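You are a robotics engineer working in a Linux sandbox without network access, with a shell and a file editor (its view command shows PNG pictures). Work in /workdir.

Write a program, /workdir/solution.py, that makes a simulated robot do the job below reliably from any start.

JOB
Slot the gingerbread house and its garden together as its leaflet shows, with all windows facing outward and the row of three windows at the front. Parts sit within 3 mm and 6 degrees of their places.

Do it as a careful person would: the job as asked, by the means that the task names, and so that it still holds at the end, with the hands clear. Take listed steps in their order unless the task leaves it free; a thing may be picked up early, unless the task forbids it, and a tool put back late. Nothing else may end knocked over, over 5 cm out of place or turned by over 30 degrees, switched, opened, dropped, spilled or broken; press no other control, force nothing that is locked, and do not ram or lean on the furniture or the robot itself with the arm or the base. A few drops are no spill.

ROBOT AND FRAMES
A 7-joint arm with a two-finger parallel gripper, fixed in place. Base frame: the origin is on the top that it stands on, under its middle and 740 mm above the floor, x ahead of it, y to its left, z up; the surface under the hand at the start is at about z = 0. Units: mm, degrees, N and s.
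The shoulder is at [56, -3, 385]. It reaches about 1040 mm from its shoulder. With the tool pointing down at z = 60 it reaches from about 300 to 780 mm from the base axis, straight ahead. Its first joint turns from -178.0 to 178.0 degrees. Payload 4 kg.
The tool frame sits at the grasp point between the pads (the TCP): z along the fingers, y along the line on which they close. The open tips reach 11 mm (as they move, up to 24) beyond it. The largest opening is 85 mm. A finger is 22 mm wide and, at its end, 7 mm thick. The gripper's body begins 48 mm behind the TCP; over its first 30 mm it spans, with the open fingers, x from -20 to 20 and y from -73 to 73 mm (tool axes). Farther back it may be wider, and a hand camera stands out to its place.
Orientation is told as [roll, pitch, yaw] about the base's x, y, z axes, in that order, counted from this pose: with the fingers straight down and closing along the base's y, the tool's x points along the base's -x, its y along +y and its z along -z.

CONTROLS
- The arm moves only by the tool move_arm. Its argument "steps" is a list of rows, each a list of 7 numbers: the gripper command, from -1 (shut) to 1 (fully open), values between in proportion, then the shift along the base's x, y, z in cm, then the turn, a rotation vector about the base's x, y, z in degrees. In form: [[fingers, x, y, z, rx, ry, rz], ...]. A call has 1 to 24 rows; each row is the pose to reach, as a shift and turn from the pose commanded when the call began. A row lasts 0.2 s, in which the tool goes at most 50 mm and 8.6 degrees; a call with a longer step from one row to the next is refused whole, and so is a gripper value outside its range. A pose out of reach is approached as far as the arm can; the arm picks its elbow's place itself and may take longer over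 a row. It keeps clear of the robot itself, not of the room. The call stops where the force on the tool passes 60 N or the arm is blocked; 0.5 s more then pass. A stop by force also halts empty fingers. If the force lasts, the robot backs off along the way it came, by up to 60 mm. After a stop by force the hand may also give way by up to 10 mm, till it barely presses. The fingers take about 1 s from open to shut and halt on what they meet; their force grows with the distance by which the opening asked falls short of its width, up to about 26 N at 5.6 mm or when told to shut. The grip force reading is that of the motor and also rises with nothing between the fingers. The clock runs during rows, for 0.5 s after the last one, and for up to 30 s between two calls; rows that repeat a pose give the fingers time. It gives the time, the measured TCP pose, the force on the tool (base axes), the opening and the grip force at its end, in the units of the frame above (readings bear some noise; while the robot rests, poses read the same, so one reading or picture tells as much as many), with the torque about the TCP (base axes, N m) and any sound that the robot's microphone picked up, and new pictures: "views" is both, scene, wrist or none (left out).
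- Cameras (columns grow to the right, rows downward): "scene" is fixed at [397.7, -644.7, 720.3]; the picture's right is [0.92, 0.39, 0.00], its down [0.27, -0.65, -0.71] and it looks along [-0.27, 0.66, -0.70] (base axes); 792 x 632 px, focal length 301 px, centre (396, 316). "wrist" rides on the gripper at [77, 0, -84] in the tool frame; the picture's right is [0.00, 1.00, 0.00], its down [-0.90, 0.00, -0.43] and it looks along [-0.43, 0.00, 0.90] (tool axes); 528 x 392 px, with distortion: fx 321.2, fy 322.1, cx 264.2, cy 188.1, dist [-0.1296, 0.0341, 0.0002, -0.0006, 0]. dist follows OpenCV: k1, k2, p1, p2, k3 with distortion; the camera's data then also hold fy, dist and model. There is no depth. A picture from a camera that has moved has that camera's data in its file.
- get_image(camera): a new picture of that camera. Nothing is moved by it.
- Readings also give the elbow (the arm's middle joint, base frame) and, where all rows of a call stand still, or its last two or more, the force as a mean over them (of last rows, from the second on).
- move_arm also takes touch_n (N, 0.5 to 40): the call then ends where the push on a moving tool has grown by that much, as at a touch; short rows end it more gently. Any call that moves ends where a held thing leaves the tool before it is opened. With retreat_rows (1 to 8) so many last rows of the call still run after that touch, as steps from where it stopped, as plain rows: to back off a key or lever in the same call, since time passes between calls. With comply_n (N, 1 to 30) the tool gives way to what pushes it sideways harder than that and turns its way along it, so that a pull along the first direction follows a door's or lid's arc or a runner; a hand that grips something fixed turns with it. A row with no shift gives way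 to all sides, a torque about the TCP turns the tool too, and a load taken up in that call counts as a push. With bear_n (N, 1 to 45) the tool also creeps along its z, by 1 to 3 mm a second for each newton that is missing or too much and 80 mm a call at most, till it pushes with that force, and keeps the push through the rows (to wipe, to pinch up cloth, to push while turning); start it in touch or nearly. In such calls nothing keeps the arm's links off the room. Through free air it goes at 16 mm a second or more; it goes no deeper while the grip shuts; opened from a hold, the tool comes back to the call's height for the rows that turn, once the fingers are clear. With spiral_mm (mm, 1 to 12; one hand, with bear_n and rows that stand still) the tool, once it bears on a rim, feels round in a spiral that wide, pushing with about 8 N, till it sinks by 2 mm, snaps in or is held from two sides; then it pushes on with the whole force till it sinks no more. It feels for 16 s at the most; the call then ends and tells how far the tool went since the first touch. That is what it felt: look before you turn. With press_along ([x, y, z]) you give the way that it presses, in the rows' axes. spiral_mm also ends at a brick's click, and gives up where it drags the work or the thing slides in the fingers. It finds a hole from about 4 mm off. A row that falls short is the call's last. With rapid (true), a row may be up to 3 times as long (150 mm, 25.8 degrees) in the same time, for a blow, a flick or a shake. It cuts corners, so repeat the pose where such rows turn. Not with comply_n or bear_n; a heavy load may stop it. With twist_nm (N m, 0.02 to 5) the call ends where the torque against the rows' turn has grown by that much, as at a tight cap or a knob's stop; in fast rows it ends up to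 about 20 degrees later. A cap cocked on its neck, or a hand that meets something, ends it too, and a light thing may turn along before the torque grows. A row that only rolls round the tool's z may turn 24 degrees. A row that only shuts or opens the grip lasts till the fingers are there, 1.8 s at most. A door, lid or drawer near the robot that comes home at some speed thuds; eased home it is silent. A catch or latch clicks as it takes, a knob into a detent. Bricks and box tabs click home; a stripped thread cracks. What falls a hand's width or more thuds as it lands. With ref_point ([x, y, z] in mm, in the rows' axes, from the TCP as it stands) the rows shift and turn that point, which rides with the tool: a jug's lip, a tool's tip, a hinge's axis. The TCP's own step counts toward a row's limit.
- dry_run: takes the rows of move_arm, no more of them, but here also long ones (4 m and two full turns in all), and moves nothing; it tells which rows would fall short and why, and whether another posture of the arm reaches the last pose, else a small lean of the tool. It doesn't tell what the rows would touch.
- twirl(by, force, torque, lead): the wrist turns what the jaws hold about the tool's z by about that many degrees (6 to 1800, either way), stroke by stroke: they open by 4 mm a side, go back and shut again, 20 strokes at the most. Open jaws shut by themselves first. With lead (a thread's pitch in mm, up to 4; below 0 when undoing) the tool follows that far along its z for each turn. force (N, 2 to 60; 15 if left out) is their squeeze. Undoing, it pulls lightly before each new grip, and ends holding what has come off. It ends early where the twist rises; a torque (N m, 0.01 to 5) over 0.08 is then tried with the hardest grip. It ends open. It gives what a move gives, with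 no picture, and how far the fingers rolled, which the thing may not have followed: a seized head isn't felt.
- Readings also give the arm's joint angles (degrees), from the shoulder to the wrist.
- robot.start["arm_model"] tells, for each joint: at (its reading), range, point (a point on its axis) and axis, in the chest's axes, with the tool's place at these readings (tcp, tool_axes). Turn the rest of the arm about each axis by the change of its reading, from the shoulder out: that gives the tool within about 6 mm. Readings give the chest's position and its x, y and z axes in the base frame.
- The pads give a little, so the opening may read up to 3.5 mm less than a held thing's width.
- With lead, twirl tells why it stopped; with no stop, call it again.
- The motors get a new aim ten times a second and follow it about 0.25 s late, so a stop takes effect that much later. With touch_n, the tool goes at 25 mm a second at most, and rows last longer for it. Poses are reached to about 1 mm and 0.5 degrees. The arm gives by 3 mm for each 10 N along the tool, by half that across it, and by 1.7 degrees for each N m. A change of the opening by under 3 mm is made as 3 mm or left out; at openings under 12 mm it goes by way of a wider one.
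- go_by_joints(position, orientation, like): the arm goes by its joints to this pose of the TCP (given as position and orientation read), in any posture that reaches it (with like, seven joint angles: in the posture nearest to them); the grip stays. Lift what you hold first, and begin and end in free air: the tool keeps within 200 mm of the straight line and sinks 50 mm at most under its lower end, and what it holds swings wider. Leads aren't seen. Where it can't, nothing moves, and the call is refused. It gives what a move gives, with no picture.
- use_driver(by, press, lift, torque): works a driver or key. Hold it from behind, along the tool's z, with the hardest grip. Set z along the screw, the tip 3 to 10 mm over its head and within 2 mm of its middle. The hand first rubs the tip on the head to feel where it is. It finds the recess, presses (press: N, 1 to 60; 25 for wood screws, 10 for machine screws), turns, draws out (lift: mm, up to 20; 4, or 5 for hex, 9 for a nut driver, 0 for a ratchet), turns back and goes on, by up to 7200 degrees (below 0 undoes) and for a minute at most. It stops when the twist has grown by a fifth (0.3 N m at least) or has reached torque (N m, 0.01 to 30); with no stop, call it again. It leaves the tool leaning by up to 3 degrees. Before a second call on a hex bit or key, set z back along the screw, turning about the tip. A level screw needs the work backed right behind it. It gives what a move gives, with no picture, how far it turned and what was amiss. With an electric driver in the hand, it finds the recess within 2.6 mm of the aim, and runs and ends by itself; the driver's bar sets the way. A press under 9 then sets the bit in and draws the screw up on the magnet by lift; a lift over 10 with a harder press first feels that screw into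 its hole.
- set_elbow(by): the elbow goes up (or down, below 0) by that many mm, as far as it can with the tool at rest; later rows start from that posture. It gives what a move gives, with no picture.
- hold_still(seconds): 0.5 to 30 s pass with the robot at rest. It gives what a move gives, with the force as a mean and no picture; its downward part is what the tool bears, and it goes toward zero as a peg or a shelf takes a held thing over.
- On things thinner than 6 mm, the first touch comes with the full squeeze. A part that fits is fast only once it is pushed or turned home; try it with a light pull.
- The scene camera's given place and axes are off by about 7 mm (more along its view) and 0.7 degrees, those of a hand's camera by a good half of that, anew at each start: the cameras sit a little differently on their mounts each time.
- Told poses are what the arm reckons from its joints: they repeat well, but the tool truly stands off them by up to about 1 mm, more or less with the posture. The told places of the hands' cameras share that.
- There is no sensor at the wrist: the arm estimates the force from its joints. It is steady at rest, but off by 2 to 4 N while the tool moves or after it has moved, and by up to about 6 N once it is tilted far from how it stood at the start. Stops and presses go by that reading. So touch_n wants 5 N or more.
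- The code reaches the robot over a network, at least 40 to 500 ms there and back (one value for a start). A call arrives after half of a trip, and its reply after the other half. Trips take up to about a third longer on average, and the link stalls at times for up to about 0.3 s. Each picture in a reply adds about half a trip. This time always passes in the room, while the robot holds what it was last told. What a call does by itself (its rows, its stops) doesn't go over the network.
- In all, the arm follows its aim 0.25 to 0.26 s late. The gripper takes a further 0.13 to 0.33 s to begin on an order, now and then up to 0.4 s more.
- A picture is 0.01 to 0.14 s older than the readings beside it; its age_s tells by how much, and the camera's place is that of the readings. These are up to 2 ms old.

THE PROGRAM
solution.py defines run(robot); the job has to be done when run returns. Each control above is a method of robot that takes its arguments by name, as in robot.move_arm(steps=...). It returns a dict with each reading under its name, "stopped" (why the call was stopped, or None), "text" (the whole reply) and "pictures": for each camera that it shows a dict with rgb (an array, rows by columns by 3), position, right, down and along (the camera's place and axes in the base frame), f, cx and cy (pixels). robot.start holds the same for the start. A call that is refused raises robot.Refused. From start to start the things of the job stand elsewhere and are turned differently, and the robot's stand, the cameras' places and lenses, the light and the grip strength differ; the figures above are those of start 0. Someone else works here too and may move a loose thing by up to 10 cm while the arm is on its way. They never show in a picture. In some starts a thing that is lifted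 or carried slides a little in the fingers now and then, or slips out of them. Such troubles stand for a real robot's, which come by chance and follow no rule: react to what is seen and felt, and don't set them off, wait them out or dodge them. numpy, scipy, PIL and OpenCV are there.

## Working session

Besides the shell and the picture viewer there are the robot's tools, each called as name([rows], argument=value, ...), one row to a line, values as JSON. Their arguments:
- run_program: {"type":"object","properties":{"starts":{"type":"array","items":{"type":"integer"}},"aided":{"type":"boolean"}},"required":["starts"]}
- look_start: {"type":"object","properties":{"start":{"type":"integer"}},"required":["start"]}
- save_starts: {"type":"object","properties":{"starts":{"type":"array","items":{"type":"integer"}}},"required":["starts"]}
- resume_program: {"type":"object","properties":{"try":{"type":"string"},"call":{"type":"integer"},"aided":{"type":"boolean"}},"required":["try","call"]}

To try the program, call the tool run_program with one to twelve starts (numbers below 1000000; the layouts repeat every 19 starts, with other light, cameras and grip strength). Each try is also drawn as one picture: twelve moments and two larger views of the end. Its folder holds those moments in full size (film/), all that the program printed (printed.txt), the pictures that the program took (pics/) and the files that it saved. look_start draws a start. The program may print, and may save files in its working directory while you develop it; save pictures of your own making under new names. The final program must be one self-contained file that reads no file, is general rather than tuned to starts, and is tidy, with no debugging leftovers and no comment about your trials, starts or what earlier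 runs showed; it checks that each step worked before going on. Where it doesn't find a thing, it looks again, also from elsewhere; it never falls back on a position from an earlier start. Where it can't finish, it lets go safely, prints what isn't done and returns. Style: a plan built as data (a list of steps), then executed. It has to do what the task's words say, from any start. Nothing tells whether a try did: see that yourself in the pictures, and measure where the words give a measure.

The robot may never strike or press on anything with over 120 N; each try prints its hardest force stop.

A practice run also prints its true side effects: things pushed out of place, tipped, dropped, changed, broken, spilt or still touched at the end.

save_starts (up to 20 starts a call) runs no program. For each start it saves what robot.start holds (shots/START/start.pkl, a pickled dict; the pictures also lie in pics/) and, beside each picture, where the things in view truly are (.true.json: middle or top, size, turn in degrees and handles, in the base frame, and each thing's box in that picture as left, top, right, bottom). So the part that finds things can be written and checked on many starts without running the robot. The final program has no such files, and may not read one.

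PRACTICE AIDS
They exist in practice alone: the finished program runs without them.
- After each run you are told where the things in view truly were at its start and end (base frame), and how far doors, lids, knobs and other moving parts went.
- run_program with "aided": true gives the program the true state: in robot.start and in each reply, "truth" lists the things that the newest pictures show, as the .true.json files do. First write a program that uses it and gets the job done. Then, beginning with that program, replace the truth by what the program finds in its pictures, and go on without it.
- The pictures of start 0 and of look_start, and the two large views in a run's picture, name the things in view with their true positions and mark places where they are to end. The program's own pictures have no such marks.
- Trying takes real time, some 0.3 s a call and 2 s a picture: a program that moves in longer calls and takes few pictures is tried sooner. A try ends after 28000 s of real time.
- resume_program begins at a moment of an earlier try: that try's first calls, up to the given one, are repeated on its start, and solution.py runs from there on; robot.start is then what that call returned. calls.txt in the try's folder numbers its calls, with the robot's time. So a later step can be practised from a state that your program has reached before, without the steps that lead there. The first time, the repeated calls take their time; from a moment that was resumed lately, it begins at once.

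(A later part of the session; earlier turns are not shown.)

```bash
cd /workdir && cat src/d_parts.py src/e_arm.py src/f_room.py
```

```text
# ---------------------------------------------------------------- the parts and the plan

@dataclass(eq=False)
class Hold:
    """A way to hold a part, in the part's own axes."""
    point: tuple            # where the lowest corners of the pads come
    across: np.ndarray      # the line on which the fingers close
    width: float
    bite: float             # how far the opening asked lies under the width: little, since biscuits dent

    def grasp(self, side, tilt):
        """The tool's pose on the part. With a tilt above 0 the camera goes down."""
        lean = frame((0, 0, 0), side * np.cross(Z, self.across), -Z) @ turn(-tilt * Y)
        return shift(self.point) @ shift(11 * abs(np.sin(np.radians(tilt))) * Z) @ lean @ shift(-fingertip(self.width) * Z)


@dataclass
class Kind:
    holds: list = field(default_factory=list)
    likeness: int = 1       # in how many turns about its upright axis it looks the same
    holder: str = None      # what it stands in, if not on the table
    trimmed: bool = False   # whether only its trim tells its front from its back


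def by_faces(height, x=0):
    return Hold((x, 0, height), Y, 8, .7)


KINDS = dict(
    base=Kind(), rack=Kind(), strip=Kind(likeness=2), leaflet=Kind(),
    bay=Kind([Hold((0, 0, 35), Y, 20, .9), Hold((0, 0, 35), X, 38, .9)], trimmed=True),
    door=Kind([by_faces(46)], 1, 'rack', True),
    gable=Kind([by_faces(143)], 2, 'rack'),
    back_wall=Kind([by_faces(86)], 1, 'rack', True),
    front_wall=Kind([by_faces(86)], 1, 'rack', True),
    roof=Kind([Hold((0, -5, 10.5), X, 32, .9)]),
    stack=Kind([Hold((0, 0, 13), X, 27, .9), Hold((0, 0, 15), Y, 31, .9)], 2),
    pot=Kind([Hold((0, 0, 16), X, 12, .8)], 16),
    trunk=Kind([by_faces(49)], 2, 'rack'),
    crown=Kind([by_faces(29, 18)], 2, 'rack'),
    railing=Kind([by_faces(20)], 2, 'rack'),
    pillar_box=Kind([Hold((0, 0, 31), X, 24, 1.2)], 16),
    lamp=Kind([Hold((0, 0, 79), X, 22, .8)], 16, 'strip'),
)

# Where things can stand in their holders, and how high these reach.
SLOTS = dict(rack=[shift(x, y, RACK_FLOOR) @ turn(yaw * Z) for yaw in (0, 180) for y in GROOVES for x in range(-140, 141, 4)],
             strip=[shift(x, 0, RACK_FLOOR) for x in STRIP_HOLES])


@dataclass
class Step:
    """One part to put in. Its seat is told on the base, whose front is towards -y; the rest is told from the seat."""
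    name: str
    kind: str
    seat: np.ndarray
    hosts: tuple = ()       # the earlier parts that carry it; without any, the base does
    gate: float = 14.5      # the height at which it is lined up, just before it enters
    entered: float = 8      # the height at which it has surely entered
    way: tuple = ((0, 0, 45),)    # the points by which it comes to the gate
    span: float = 10        # how far its tabs or slots reach along x


def on_base(x, y, z, yaw=0):
    return shift(x, y, z) @ turn(yaw * Z)


def wall_step(name, kind, yaw):
    return Step(name, kind, on_base(0, 39, BASE_TOP, yaw) @ shift(-48 * Y), GABLES, 52, 19, ((0, -8, 140), (0, -4, 66)), 54)


def roof_step(name, yaw):
    seat = on_base(0, 39, 12.5, yaw) @ shift(0, -30.65, 139.25) @ turn(SLOPE * X)
    return Step(name, 'roof', seat, GABLES, 13, 6, ((0, -4, 45),), 54)


GABLES = ('left gable', 'right gable')
PLAN = [
    Step('bay window', 'bay', on_base(-21, -25.5, 12), span=19),
    Step('door', 'door', on_base(26, -19.5, 12.5)),
    Step('left gable', 'gable', on_base(-54, 39, 12.5, 90), way=((0, 0, 75),), span=25),
    Step('right gable', 'gable', on_base(54, 39, 12.5, 90), way=((0, 0, 75),), span=25),
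    wall_step('back wall', 'back_wall', 180),
    wall_step('front wall', 'front_wall', 0),
    roof_step('back roof', 180),
    roof_step('front roof', 0),
    Step('left stack', 'stack', on_base(-54, 39, 176.5), ('left gable',), 17.5, 11, span=6),
    Step('right stack', 'stack', on_base(54, 39, 176.5), ('right gable',), 17.5, 11, span=6),
    Step('left pot', 'pot', on_base(-54, 39, 194.5), ('left stack',), 13.5, 6, span=0),
    Step('right pot', 'pot', on_base(54, 39, 194.5), ('right stack',), 13.5, 6, span=0),
    Step('trunk', 'trunk', on_base(-82, -59, 12), way=((-20, -20, 70), (0, 0, 34))),
    Step('crown', 'crown', on_base(-82, -59, 34.3, 90), ('trunk',), 55, 15, ((-15, 0, 75),), span=4),
    Step('left railing', 'railing', on_base(-20, -97, 12.5), way=((0, -15, 60), (0, 0, 28)), span=15),
    Step('right railing', 'railing', on_base(48, -97, 12.5), way=((0, -15, 60), (0, 0, 28)), span=15),
    Step('pillar box', 'pillar_box', on_base(94, -93, 12), span=0),
    Step('lamp post', 'lamp', on_base(100, -51, 12), entered=7.5, span=0),
]


# ---------------------------------------------------------------- the arm

FULL_OPENING = 85.2


class Trouble(Exception):
    """Something didn't go as planned."""


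class Linkage:
    """The arm with its elbow held up. A posture is: swing, lean, bend, twist, wrist and roll."""

    LOW = np.array([-165, -60, 14, -85, 10, -168])
    HIGH = np.array([118, 110, 143, 85, 112, 168])

    def __init__(self, start):
        model = start['arm_model']
        points = np.array(list(model['point']) + [model['tcp']]) @ np.array(start['chest axes']) + start['chest position']
        self.shoulder = np.r_[points[0, :2], points[1, 2]]
        self.upper, self.fore, self.hand = norm(points[[3, 5, 7]] - points[[1, 3, 5]])

    def posture(self, tool):
        wrist = apply(tool, -self.hand * Z) - self.shoulder
        cosine = (wrist @ wrist - self.upper ** 2 - self.fore ** 2) / (2 * self.upper * self.fore)
        bend = np.arccos(np.clip(cosine, -1, 1))
        lean = angle(wrist, Z) - heading((self.upper + self.fore * np.cos(bend), self.fore * np.sin(bend)))
        forearm = turn(heading(wrist) * Z) @ turn((lean + np.degrees(bend)) * Y)
        rest = forearm[:3, :3].T @ tool[:3, :3]
        return np.array([heading(wrist), lean, np.degrees(bend), heading(rest[:, 2]), angle(rest[:, 2], Z),
                         heading(rest[2] * [1, -1, 0])])

    def elbow(self, posture):
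        """The elbow's pose, with z along the forearm."""
        swing, lean, bend = posture[:3]
        return shift(self.shoulder) @ turn(swing * Z) @ turn(lean * Y) @ shift(self.upper * Z) @ turn(bend * Y)

    def tool(self, posture):
        twist, wrist, roll = posture[3:]
        return (self.elbow(posture) @ shift(self.fore * Z) @ turn(twist * Z) @ turn(wrist * Y) @ turn((roll + 180) * Z)
                @ shift(self.hand * Z))

    def strain(self, tool):
        """What speaks against a pose: joints near their ends, or a swing towards the mast behind the arm."""
        posture = self.posture(tool)
        margin = np.minimum(posture - self.LOW, self.HIGH - posture)
        if margin.min() < 0:
            return np.inf
        return (np.maximum(1 - margin / (25, 10, 12, 30, 15, 10), 0) ** 2).sum() * 4 + abs(posture[5]) / 200

    def nearest(self, tool):
        """The pose itself, or one near it if it is out of reach."""
        return self.tool(np.clip(self.posture(tool), self.LOW, self.HIGH))

    def sweep(self, a, b, pace):
        """Poses from a to b along which every joint turns evenly, by so many degrees at the most."""
        first, last = self.posture(a), self.posture(b)
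        count = int((abs(last - first) / (1, 1, 1, 2, 2, 3)).max() / pace) + 1
        return [self.tool(posture) for posture in np.linspace(first, last, count + 1)[1:-1]] + [b]


class Arm:
    """Moves the tool by poses, and keeps the last reply."""

    def __init__(self, robot):
        self.robot, self.reply = robot, robot.start
        self.linkage = Linkage(robot.start)
        self.aim, self.opening = self.pose, FULL_OPENING

    @property
    def pose(self):
        return tool_pose(self.reply)

    def follow(self, poses, speed=1., hold=0, opening=None, look=False, **options):
        """Go through the poses in straight lines. Returns whether nothing stopped the arm."""
        self.opening = self.opening if opening is None else min(opening, FULL_OPENING)
        rows = [self.aim]
        for pose in poses:
            start, way = rows[-1], six_of(inv(rows[-1]) @ pose)
            count = int(max(norm(way[:3]) / 45, norm(way[3:]) / 8) / speed) + 1
            rows += [blend(start, pose, k / count) for k in range(1, count + 1)]
        rows = rows[1:] + rows[-1:] * hold
        for first in range(0, len(rows), 20):
            batch = rows[first:first + 20]
            steps = [[2 * self.opening / FULL_OPENING - 1, *(row - self.aim)[:3, 3] / 10, *six_of(row @ inv(self.aim))[3:]]
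                     for row in batch]
            if look and first + 20 >= len(rows):
                options['views'] = 'wrist'
            self.reply = self.robot.move_arm(steps=np.array(steps).tolist(), **options)
            if not self._arrived(batch[-1]):
                return False
        return True

    def swing(self, goal):
        """Go by the joints, which keeps the elbow up. Returns whether nothing stopped the arm."""
        for pose in self.linkage.sweep(self.aim, goal, 45):
            swing, lean, bend, twist, wrist, roll = self.linkage.posture(pose)
            orientation = Rotation.from_matrix((pose @ inv(TOOL_DOWN))[:3, :3]).as_euler('xyz', degrees=True)
            try:
                self.reply = self.robot.go_by_joints(position=pose[:3, 3].tolist(), orientation=orientation.tolist(),
                                                     like=[swing, lean, 0, bend, -twist, wrist, -roll])
                arrived = self._arrived(pose)
            except self.robot.Refused:
                arrived = self.follow(self.linkage.sweep(self.aim, pose, 3), speed=.7)
            if not arrived:
                return False
        return True

    def _arrived(self, pose):
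        arrived = not self.reply['stopped'] and norm((self.pose - pose)[:3, 3]) < 6
        self.aim = pose if arrived else self.pose
        return arrived


# ---------------------------------------------------------------- the room

@dataclass(eq=False)
class Thing:
    kind: str
    pose: np.ndarray
    holder: 'Thing' = None      # the rack, strip or base that it stands in

    @property
    def shape(self):
        return SHAPES[self.kind]

    @property
    def middle(self):
        return apply(self.pose, self.shape.middle)


class Room:
    """The things as last seen, and what room they leave the arm."""

    TALLEST = 290

    def __init__(self, linkage):
        self.linkage, self.things = linkage, []
        self.floor = self.TALLEST       # nothing unknown reaches above this

    def all(self, kind):
        return [thing for thing in self.things if thing.kind == kind]

    def scene(self, *without):
        return [(thing.shape, thing.pose) for thing in self.things if thing not in without]

    def move(self, thing, pose):
        """Note a thing's new pose; what stands in it goes along."""
        for rider in self.things:
            if rider.holder is thing:
                rider.pose = pose @ inv(thing.pose) @ rider.pose
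        thing.pose = pose

    def vacant(self, spots, *without):
        """Which of these spots on the table no known thing covers."""
        free = np.ones(len(spots), bool)
        for shape, pose in self.scene(*without):
            local = apply(inv(pose), at_height(spots, 0))[:, :2]
            free &= norm(local - np.clip(local, shape.low[:2], shape.high[:2])) > 3
        return free

    def blocks(self, points):
        """Whether a known thing lies across the line through these points."""
        return any(shape.trace(apply(inv(pose), points[0]), (points[-1:] - points[0]) @ pose[:3, :3])[0][0] < 1
                   for shape, pose in self.scene())

    def gaps(self, tools, opening, reach, part=None, grasp=None):
        """For each piece of the arm, and the part if it is held so, the least gap at these poses; reach at the most."""
        cloud = np.concatenate([np.zeros((0, 3))] + [apply(pose, shape.cloud) for shape, pose in self.scene(part)])
        forearm = np.array([(-60, 60, -60, 60, 0, self.linkage.fore)])
        gaps = []
        for tool in tools:
            pieces = [(tool, hand_boxes(opening)), (self.linkage.elbow(self.linkage.posture(tool)), forearm)]
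            if grasp is not None:
                pieces.append((tool @ inv(grasp), np.c_[part.shape.low, part.shape.high].reshape(1, 6)))
            gaps.append(np.concatenate([self._gaps(cloud, pose, boxes, reach) for pose, boxes in pieces]))
        return np.min(gaps, 0)

    def _gaps(self, cloud, pose, boxes, reach):
        low, high = boxes[:, ::2], boxes[:, 1::2]
        middle, half = apply(pose, (low + high) / 2), (high - low) / 2 @ abs(pose[:3, :3]).T
        near = cloud[cloud[:, 2] > (middle - half)[:, 2].min() - reach]
        near = apply(inv(pose), near)
        near = near[((near > low.min(0) - reach) & (near < high.max(0) + reach)).all(1), None]
        gaps = norm(np.maximum(np.maximum(low - near, near - high), 0)).min(0, initial=reach)
        return np.minimum(gaps, (middle - half)[:, 2] - self.floor)

    def way_over(self, start, goal, opening, part=None, grasp=None):
        """Poses above the start and the goal between which the arm can swing freely."""
        for height in np.arange(min(start[2, 3], goal[2, 3]), 700, 30):
            ends = [self.linkage.nearest(shift(0, 0, max(0, height - pose[2, 3])) @ pose) for pose in (start, goal)]
            if all(self.gaps([tool], opening, 25, part, grasp).min() >= 25 for tool in ends + self.linkage.sweep(*ends, 2.5)):
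                return ends
        raise Trouble('there is no free way for the arm')


@dataclass
class Route:
    """The way by which the tool comes down to a part or its seat."""
    room: Room
    part: Thing
    grasp: np.ndarray
    opening: float
    tools: list     # from above to the end

    @cached_property
    def strain(self):
        return max(self.room.linkage.strain(tool) for tool in (self.tools[0], self.tools[-1]))

    @cached_property
    def crowding(self):
        above = [shift(height * Z) @ self.tools[0] for height in (30, 60, 100, 150)]
        gaps = self.room.gaps(self.tools + above, self.opening, 12, self.part)
        return np.inf if gaps.min() < .7 else (1 - gaps / 12) ** 2 @ np.linspace(2, 8, len(gaps))


@dataclass
class Handling:
    """How to bring a part to its seat."""
    cost: float
    part: Thing = None
    hold: Hold = None
    turned: np.ndarray = None   # the turn that leaves the part looking the same and suits its seat
    grasp: np.ndarray = None    # the tool's pose on the part so turned


HOVER = 65      # how far above its grasp the tool stops to look
PLAY = 8        # how much wider than a part the fingers are opened


def plan_handling(room, step, part, seat):
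    """The best way to hold this part both where it stands and at its seat."""
    kind, options = KINDS[part.kind], []
    turns = [turn(yaw * Z) for yaw in np.arange(kind.likeness) * 360 / kind.likeness]
    heights = list(step.way) + [(0, 0, step.gate), (0, 0, 0)]
    for hold, side, tilt in product(kind.holds, (1, -1)[:1 + (kind.likeness < 3)], range(-40, 51, 10)):
        grasp, opening = hold.grasp(side, tilt), hold.width + PLAY
        picks = [Route(room, part, turned @ grasp, opening, [shift(h * Z) @ part.pose @ turned @ grasp for h in (HOVER, 30, 0)])
                 for turned in turns]
        drops = [Route(room, part, turned @ grasp, opening, [seat @ shift(h) @ turned @ grasp for h in heights])
                 for turned in turns]
        awkward = (tilt / (22 if tilt > 0 else 16)) ** 2 + kind.holds.index(hold)
        options += [(awkward + pick.strain + drop.strain, hold, pick, drop) for pick, drop in product(picks, drops)]
    best = Handling(np.inf)
    for cost, hold, pick, drop in sorted(options, key=lambda option: option[0]):
        if cost < best.cost and cost + pick.crowding < best.cost and cost + pick.crowding + drop.crowding < best.cost:
            best = Handling(cost + pick.crowding + drop.crowding, part, hold, pick.grasp @ inv(drop.grasp), drop.grasp)
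    return best
```

```bash
cd /workdir && cat src/g_scout.py src/h_builder.py
```

```text
# ---------------------------------------------------------------- looking round

def camera_pose(target, distance, bearing, dip):
    """A camera that looks at a point, along this bearing and so far below the level."""
    return shift(target) @ turn(bearing * Z) @ turn(dip * Y) @ frame((0, 0, 0), Y, X) @ shift(-distance * Z)


def rest_of(kind):
    return shift(RACK_FLOOR * Z) if KINDS[kind].holder else np.eye(4)


def upright(kind, pose):
    """The nearest pose in which a thing of this kind stands as it should."""
    x, y, yaw = place_of(pose)
    return shift(x, y, 0) @ turn(yaw * Z) @ rest_of(kind)


@cache
def finder_for(kind):
    return Finder(SHAPES[kind], rest_of(kind), RACK_TOP * bool(KINDS[kind].holder), not KINDS[kind].holder)


def slots_in(holder_kind, pose):
    return np.array([place_of(pose @ slot) for slot in SLOTS[holder_kind]])


class Scout:
    """Carries the hand's camera about, and keeps the room up to date."""

    def __init__(self, robot):
        self.arm = Arm(robot)
        self.room = Room(self.arm.linkage)
        self.mount = told_mount(robot.start)
        self.base = self.held = self.grasp = None

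    def move(self, poses, **options):
        self.insist(lambda: self.arm.follow(poses, **options))

    def insist(self, action):
        if not (action() or action()):
            raise Trouble(f"the arm didn't get there ({self.arm.reply['stopped']})")

    def travel(self, goal, **options):
        first, last = self.room.way_over(self.arm.aim, goal, self.arm.opening, self.held, self.grasp)
        self.move([first], speed=.7)
        self.insist(lambda: self.arm.swing(last))
        self.move([goal], speed=.7, hold=1, look=True, **options)

    def view(self):
        if 'wrist' not in self.arm.reply.get('pictures', ()):
            self.arm.follow([], hold=1, look=True)
        return View(self.arm.reply, self.mount)

    def look_at(self, target, distance, bearings=range(0, 360, 90), dip=65):
        """Take a picture of a point, along one of these bearings as nearly as the arm and the room allow."""
        linkage, options = self.arm.linkage, []
        now = linkage.posture(self.arm.aim)
        for bearing, aside, steeper, farther in product(bearings, range(-60, 61, 20), (0, -10, 10, 20), (0, 50, 100)):
            camera = camera_pose(target, distance + farther, bearing + aside, dip + steeper)
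            cost = (aside / 25) ** 2 + (steeper / 8) ** 2 + (farther / 40) ** 2 + linkage.strain(camera @ inv(self.mount))
            options.append((cost + abs(linkage.posture(camera @ inv(self.mount)) - now).max() / 100, camera))
        for cost, camera in sorted(options, key=lambda option: option[0]):
            tool = camera @ inv(self.mount)
            sight = np.linspace(camera[:3, 3], target, 12)[:-3]
            if (cost < np.inf and tool[2, 3] > 150 and not self.room.blocks(sight)
                    and self.room.gaps([tool], self.arm.opening, 30, self.held, self.grasp).min() >= 30):
                self.travel(tool)
                return self.view()
        return self.view()

    def look_down(self, azimuth, radius):
        return self.look_at(apply(turn(azimuth * Z), radius * X), 490, [azimuth + 180], 90)

    def survey(self):
        """Find the base, learn how the camera sits on the hand, and find everything else."""
        self.move([shift(max(0, Room.TALLEST + 80 - self.arm.aim[2, 3]) * Z) @ self.arm.aim], opening=0, hold=2)
        self.find_base()
        views = self.look_round()
        self.calibrate(views)
        for _ in range(2):
            found = self.search('leaflet', views)
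            if found and found[0].quality > .3:
                self.room.things.append(Thing('leaflet', found[0].pose))
        self.room.floor = 0
        wanted = ['rack', 'strip'] + [step.kind for step in PLAN]
        for kind in sorted(wanted, key=lambda kind: -SHAPES[kind].radius - 1000 * (kind in SLOTS)):
            pose = self.identify(kind, views)
            if pose is None:
                views += self.look_round(18)
                pose = self.identify(kind, views)
            if pose is None:
                raise Trouble(f"a {kind.replace('_', ' ')} is nowhere to be seen")
            self.room.things.append(Thing(kind, pose, self.holder_of(kind)))

    def find_base(self):
        first = heading(self.arm.aim[:3, 3])
        for radius, aside in product((430, 650), (40, 0, -40, 80, -80, 120, -120)):
            found = self.search('base', [self.look_down(min(first + aside, 90), radius)])
            if found and found[0].quality > .3:
                middle = found[0].pose[:3, 3]
                found = self.search('base', [self.look_down(heading(middle), norm(middle))])
                if found and found[0].quality > .5 and found[0].count > 250:
                    self.base = Thing('base', found[0].pose)
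                    self.room.things.append(self.base)
                    return
        raise Trouble('the base is nowhere to be seen')

    def look_round(self, aside=0):
        """Pictures of the table around the base: from above, and at a slant from all sides."""
        azimuth, front = heading(self.base.pose[:3, 3]) + aside, heading(self.base.pose[:3, 1]) + aside
        views = [self.look_down(turned, 420) for turned in np.linspace(min(azimuth + 60, 92), azimuth - 80, 5)]
        views += [self.look_down(turned, 690) for turned in np.linspace(azimuth - 50, min(azimuth + 54, 108), 5)]
        views += [self.look_at(apply(self.base.pose, (x, 90, 90)), 480, [front + turned], 52)
                  for x, turned in ((220, 0), (-330, 0), (-380, 45))]
        return views + [self.look_at(self.base.middle, 490, [azimuth + turned], dip)
                        for turned, dip in ((130, 56), (80, 90), (30, 58), (-30, 90), (-90, 56))]

    def calibrate(self, views):
        """Correct the camera's place on the hand, so that all pictures show the base in one place on the table."""
        for spans in ((20, 10, 4), (4, 2)):
            fits = [fit([view], self.base.shape, self.base.pose, (9, 9, 9, 2, 2, 2), spans=spans) for view in views]
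            sightings = [(view.tool, inv(view.camera) @ found.pose,
                          inv(np.linalg.cholesky(found.spread + np.diag((.3, .3, .3, .1, .1, .06)) ** 2)))
                         for view, found in zip(views, fits) if found.quality > .5 and found.count > 200]

            def misses(change):
                base, mount = self.base.pose @ motion(change[6:]), self.mount @ motion(change[:6])
                return np.concatenate([weight @ six_of(inv(base) @ tool @ mount @ seen) for tool, seen, weight in sightings]
                                      + [change[:6] / (6, 6, 6, 1, 1, 1), base[2, [0, 1, 3]] / (.003, .003, .7)])

            change = least_squares(misses, np.zeros(12), loss='soft_l1', f_scale=2).x
            self.mount, self.base.pose = self.mount @ motion(change[:6]), upright('base', self.base.pose @ motion(change[6:]))
            for view in views:
                view.camera = view.tool @ self.mount

    def holder_of(self, kind):
        return next(iter(self.room.all(KINDS[kind].holder)), None)

    def settle(self, kind, pose, views, *without):
        """Fit a thing that stands about there to the pictures that show it best."""
        shape, points = SHAPES[kind], apply(pose, SHAPES[kind].spot[:40])
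        views = sorted(views, key=lambda view: -view.shows(view.project(points)).mean() / norm(view.camera[:3, 3] - points[0]))
        return fit(views[:4], shape, upright(kind, pose), (8, 8, 1, .3, .3, 8), self.room.scene(*without),
                   (6, 3) if shape.radius < 150 else (20, 10, 4, 3))

    def search(self, kind, views, *without):
        """Fits for a thing of this kind that isn't known yet, the likeliest first."""
        finder, holder = finder_for(kind), self.holder_of(kind)

        def allowed(spots):
            return self.room.vacant(spots, holder, *without) & (norm(spots) < 1000)

        if holder:
            places = slots_in(holder.kind, holder.pose)
            poses = finder.best(views, places[allowed(places[:, :2])], 6, .2)
        else:
            poses = finder.best(views, np.concatenate([finder.guesses(view, allowed) for view in views]), 4)
        if kind in ('base', 'rack'):
            poses = [pose @ turn(yaw * Z) for pose in poses[:2] for yaw in (0, 90, 180, 270)]
        fits = [self.settle(kind, pose, views, *without) for pose in poses]
        contents = [name for name in KINDS if KINDS[name].holder == kind]

        def promise(found):
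            filled = [finder_for(name).likeness(views, slots_in(kind, found.pose)).max() for name in contents]
            return (found.quality + .1) * finder.likeness(views, place_of(found.pose)[None])[0] * np.mean(filled or 1) ** 3

        return sorted((found for found in fits if allowed(found.pose[None, :2, 3])[0]), key=promise, reverse=True)

    def identify(self, kind, views, *without):
        """The pose of a thing of this kind, or None. What isn't plain from the pictures gets a closer look."""
        for found in self.search(kind, views, *without):
            if found.quality > (.3 if kind == 'rack' else .58):
                return found.pose
            if found.quality > .2:
                view = self.look_at(apply(found.pose, SHAPES[kind].middle), 280 + SHAPES[kind].radius)
                found = self.settle(kind, found.pose, [view], *without)
                if found.quality > .5:
                    return found.pose
        return None

    def track(self, thing, view):
        """Bring a thing's pose up to date from a picture. Returns whether it is where it was."""
        found = self.settle(thing.kind, thing.pose, [view], thing)
        if found.quality > .35:
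            self.room.move(thing, found.pose)
        return found.quality > .35

    def find_again(self, thing):
        """Look for a thing that isn't where it was: first nearby, then all over the table."""
        views, first = [], heading(thing.middle) + 180
        for attempt in range(4):
            views += [self.look_at(thing.middle, 380, [first + 100 * attempt], 75)] if attempt < 3 else self.look_round()
            if thing.holder and not self.track(thing.holder, views[-1]):
                self.find_again(thing.holder)
            pose = self.identify(thing.kind, views, thing)
            if pose is not None:
                self.room.move(thing, pose)
                return
        raise Trouble(f"a {thing.kind.replace('_', ' ')} is nowhere to be seen")


# ---------------------------------------------------------------- building

STEPS = {step.name: step for step in PLAN}
FIRM = (.6, .5, .6, .4, .7, .4)     # how far a part may be from where it was gripped, in the tool's axes
STILL = (.15, .3, .15, .25, .15, .25)
SLID = (5, .6, 6, .6, 8, .6)
PECKS = ((0, 0), (0, .5), (0, -.5), (.8, 0), (-.8, 0))


class Builder(Scout):
    """Carries out the steps of the plan."""

    def __init__(self, robot):
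        super().__init__(robot)
        self.placed = {}
        self.hold = self.origin = None

    def assemble(self, step):
        for attempt in range(3):
            try:
                self.pick(step)
                self.insert(step)
                self.release(step)
                return
            except Trouble as trouble:
                print(f'{step.name}: {trouble}')
                if self.held:
                    self.put_back()
        raise Trouble(f"the {step.name} wouldn't go in")

    def choose(self, step):
        """Of parts that are alike, take the one that leaves the best handling for all of them."""
        steps = [other for other in PLAN if other.kind == step.kind and other.name not in self.placed]
        parts = [part for part in self.room.all(step.kind) if part not in self.placed.values()]
        choices = [[plan_handling(self.room, other, part, self.seat(other)) for other, part in zip(steps, order)]
                   for order in permutations(parts)]
        best = min(choices, key=lambda choice: choice[0].cost + sum(min(later.cost, 1000) for later in choice[1:]))[0]
        if best.part is None:
            raise Trouble('the hand has no room to take it and put it in')
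        return best

    def pick(self, step):
        handling = self.choose(step)
        part, hold = handling.part, handling.hold
        self.inspect(part)
        handling = plan_handling(self.room, step, part, self.seat(step))
        part.pose, hold, grasp = part.pose @ handling.turned, handling.hold, handling.grasp
        self.arm.opening = hold.width + PLAY
        self.travel(shift(HOVER * Z) @ part.pose @ grasp)
        for attempt in range(4):
            view = self.view()
            if not self.track(part, view):
                self.move([shift(HOVER * Z) @ part.pose @ grasp])
                raise Trouble("it isn't where it was")
            off = six_of(inv(view.tool) @ part.pose @ grasp)
            if attempt == 3 or (abs(off) < (1, .6, 1, 1.5, 2, 1.5)).all():
                break
            aim = part.pose @ grasp @ inv(view.tool) @ self.arm.aim
            self.move([shift(8 * Z) @ aim, aim], speed=.3, hold=1, look=True)
        self.squeeze(hold)
        self.held, self.hold, self.origin = part, hold, Thing(part.kind, upright(part.kind, part.pose), part.holder)
        self.grasp, part.holder = grasp @ inv(motion(off * (1, 0, 1, 0, 1, 0))), None
        self.move([shift(25 * Z) @ self.arm.aim], speed=.15, hold=1, look=True)
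        view = self.view()
        self.grasp = inv(self.fit_held(view, FIRM, (5, 2)).pose) @ view.tool
        self.see_held(view)

    def put_back(self):
        part = self.held
        self.move([shift(30 * Z) @ self.arm.aim], speed=.2)
        self.travel(shift(40 * Z) @ self.origin.pose @ self.grasp)
        self.move([self.origin.pose @ self.grasp], speed=.1)
        self.arm.follow([], hold=4, opening=self.hold.width + PLAY)
        part.pose, part.holder = self.origin.pose, self.origin.holder
        self.held = self.grasp = None
        self.move([shift(HOVER * Z) @ self.arm.aim], speed=.3)

    def inspect(self, part):
        """See that a part and the loose things near it are where they were, and which way it faces."""
        self.arm.opening, trimmed = 0, KINDS[part.kind].trimmed
        for attempt in range(3):
            bearings = heading(part.pose[:3, 1]) + np.arange(0, 360, 180 if trimmed or part.holder else 90)
            view = self.look_at(part.middle, 280 + part.shape.radius / 2, bearings, 55 if trimmed else 65)
            there = self.track(part, view)
            for thing in self.room.things:
                if thing is not part and self.in_plain_view(thing, view) and not self.track(thing, view):
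                    self.find_again(thing)
            if there:
                break
            self.find_again(part)
        side = unit(apply(inv(part.pose), view.camera[:3, 3]))[1]
        if trimmed and there and abs(side) > .2:
            towards = part.pose @ turn(180 * Z * (side > 0))
            part.pose = towards @ turn(180 * Z * (trim_contrast(view, part.shape, towards) < 1.35))

    def in_plain_view(self, thing, view):
        if thing.holder or not (KINDS[thing.kind].holds or thing.kind == 'strip'):
            return False
        points = apply(thing.pose, thing.shape.spot[:40])
        nearest = view.trace(unit(points - view.camera[:3, 3]), [(thing.shape, thing.pose)] + self.room.scene(thing))[1]
        return (view.shows(view.project(points)) & (nearest == 0)).mean() > .9

    def squeeze(self, hold):
        """Close the fingers till they hold the part lightly."""
        for harder in (0, 0, .1, .1, .2, .3, .4, .6, .9, 1.3, 1.8, 2.4):
            self.arm.follow([], hold=5, opening=hold.width - hold.bite - harder)
            if self.arm.reply['grasp_force'] > 1:
                return
            self.arm.follow([], hold=3, opening=hold.width + PLAY)
        self.move([shift(HOVER * Z) @ self.arm.aim])
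        raise Trouble('the fingers closed on nothing')

    def fit_held(self, view, spread, spans, rise=0, swivel=0):
        part, pinch, due = self.held, self.grasp @ shift(14 * Z), view.tool @ inv(self.grasp)
        start = due @ shift(rise * Z) @ pinch @ turn(swivel * Y) @ inv(pinch)
        return fit([view], part.shape, start, about(pinch, spread), self.room.scene(part), spans, due)

    def see_held(self, view):
        """Note how the part sits in the fingers. Returns whether it has slid in them."""
        found, slid = self.fit_held(view, STILL, (2, 2)), False
        if found.quality < .7:
            best = max((self.fit_held(view, SLID, (10, 4, 2), rise, swivel) for rise, swivel in product((0, 4, -4), (0, -5, 5))),
                       key=lambda other: other.quality)
            slid = best.quality > found.quality + .2
            if slid:
                found, self.grasp = best, inv(best.pose) @ view.tool
        if found.quality < .3:
            raise Trouble("it isn't in the fingers")
        self.held.pose = view.tool @ inv(self.grasp)
        return slid

    def seat(self, step):
        """Where a part belongs, given how the parts that carry it stand."""
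        seat = self.base.pose @ step.seat
        due, real = [], []
        for name in set(step.hosts) & set(self.placed):
            host = inv(step.seat) @ STEPS[name].seat
            contact = inv(host)[:3, 3] * (1, 0, 1)
            due.append(apply(host, contact))
            real.append(apply(inv(seat) @ self.placed[name].pose, contact))
        if not due:
            return seat
        yaw = (heading(real[-1] - real[0]) - heading(due[-1] - due[0]) + 180) % 360 - 180
        return seat @ shift(np.mean(real, 0) - np.mean(due, 0)) @ turn(yaw * Z)

    def see_seat(self, step, view):
        found = fit([view], self.base.shape, upright('base', self.base.pose), (1.5, 1.5, .8, .15, .15, .4),
                    self.room.scene(self.base), (8, 3, 2))
        if found.quality < .3 and found.count > 60:
            raise Trouble("the base isn't where it was")
        self.room.move(self.base, found.pose)
        for name in step.hosts:
            host = self.placed[name]
            found = fit([view], host.shape, host.pose, (.5, .5, .4, .25, .2, .8), self.room.scene(host), (4, 2),
                        self.seat(STEPS[name]))
            host.pose = found.pose if found.quality > .3 else host.pose
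        return self.seat(step)

    def measure(self, step):
        """From a new picture: the seat, and the aim that would put the held part there."""
        view = self.view()
        self.see_held(view)
        seat = self.see_seat(step, view)
        return seat, seat @ inv(self.held.pose) @ self.arm.aim

    def insert(self, step):
        self.travel(self.seat(step) @ shift(step.way[0]) @ self.grasp)
        for offset in step.way[1:] + ((0, 0, step.gate),):
            seat, home = self.measure(step)
            self.move([seat @ shift(offset) @ inv(seat) @ home], speed=.25, hold=1, look=True)
        for peck in PECKS:
            self.line_up(step, shift(*peck, step.gate))
            axis = self.seat(step)[:3, 2]
            self.move([shift((step.entered - step.gate) * axis) @ self.arm.aim], speed=.08, hold=1, look=True, touch_n=8)
            seat, home = self.measure(step)
            height = (inv(seat) @ self.held.pose)[2, 3]
            if height < (step.gate - 2.5 + step.entered) / 2:
                self.move([shift((.3 - height) * axis) @ self.arm.aim], speed=.08, hold=1, look=True)
                return
            self.move([shift((step.gate - height) * axis) @ self.arm.aim], speed=.15, hold=1, look=True)
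        raise Trouble("it won't enter its seat")

    def line_up(self, step, offset):
        """Correct the part's place at the gate. Each time it comes down anew, so that the joints lag as they will later."""
        for gain in (1, .8, .6, .6, .5, .5, 0):
            seat, home = self.measure(step)
            x, y, z, pitch, roll, yaw = abs(six_of(inv(seat @ offset) @ self.held.pose))
            if not gain or max(.7 * x, y + step.span * np.radians(yaw), .25 * z, .3 * pitch, .3 * roll) < .36 - .1 * gain:
                return
            aim = blend(self.arm.aim, seat @ offset @ inv(seat) @ home, gain)
            self.move([shift(8 * seat[:3, 2]) @ aim, aim], speed=.12, hold=1, look=True)

    def release(self, step):
        part, hold, seat = self.held, self.hold, self.seat(step)
        self.see_held(self.view())
        home = self.arm.aim
        self.arm.follow([], hold=4, opening=hold.width + PLAY)
        self.held = self.grasp = None
        self.move([seat @ shift(offset) @ inv(seat) @ home for offset in step.way[::-1][:1]], speed=.2, hold=1, look=True)
        view = self.view()
        self.move([seat @ shift(offset) @ inv(seat) @ home for offset in step.way[::-1]], speed=.5)
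        seat = self.see_seat(step, view)
        found = fit([view], part.shape, part.pose, (1.5, 1.5, 2, 1.5, 1.5, 2), self.room.scene(part), (8, 3), seat)
        part.pose, part.holder = found.pose, self.base
        off = six_of(inv(seat) @ part.pose)
        if found.quality < .3 or norm(off[:3]) > 2.8 or norm(off[3:]) > 5:
            raise Trouble("it doesn't sit in its place")
        self.placed[step.name] = part


def run(robot):
    builder = Builder(robot)
    try:
        builder.survey()
        for step in PLAN:
            builder.assemble(step)
    except Trouble as trouble:
        print('Not done:', ', '.join(step.name for step in PLAN if step.name not in builder.placed), f'({trouble})')
```

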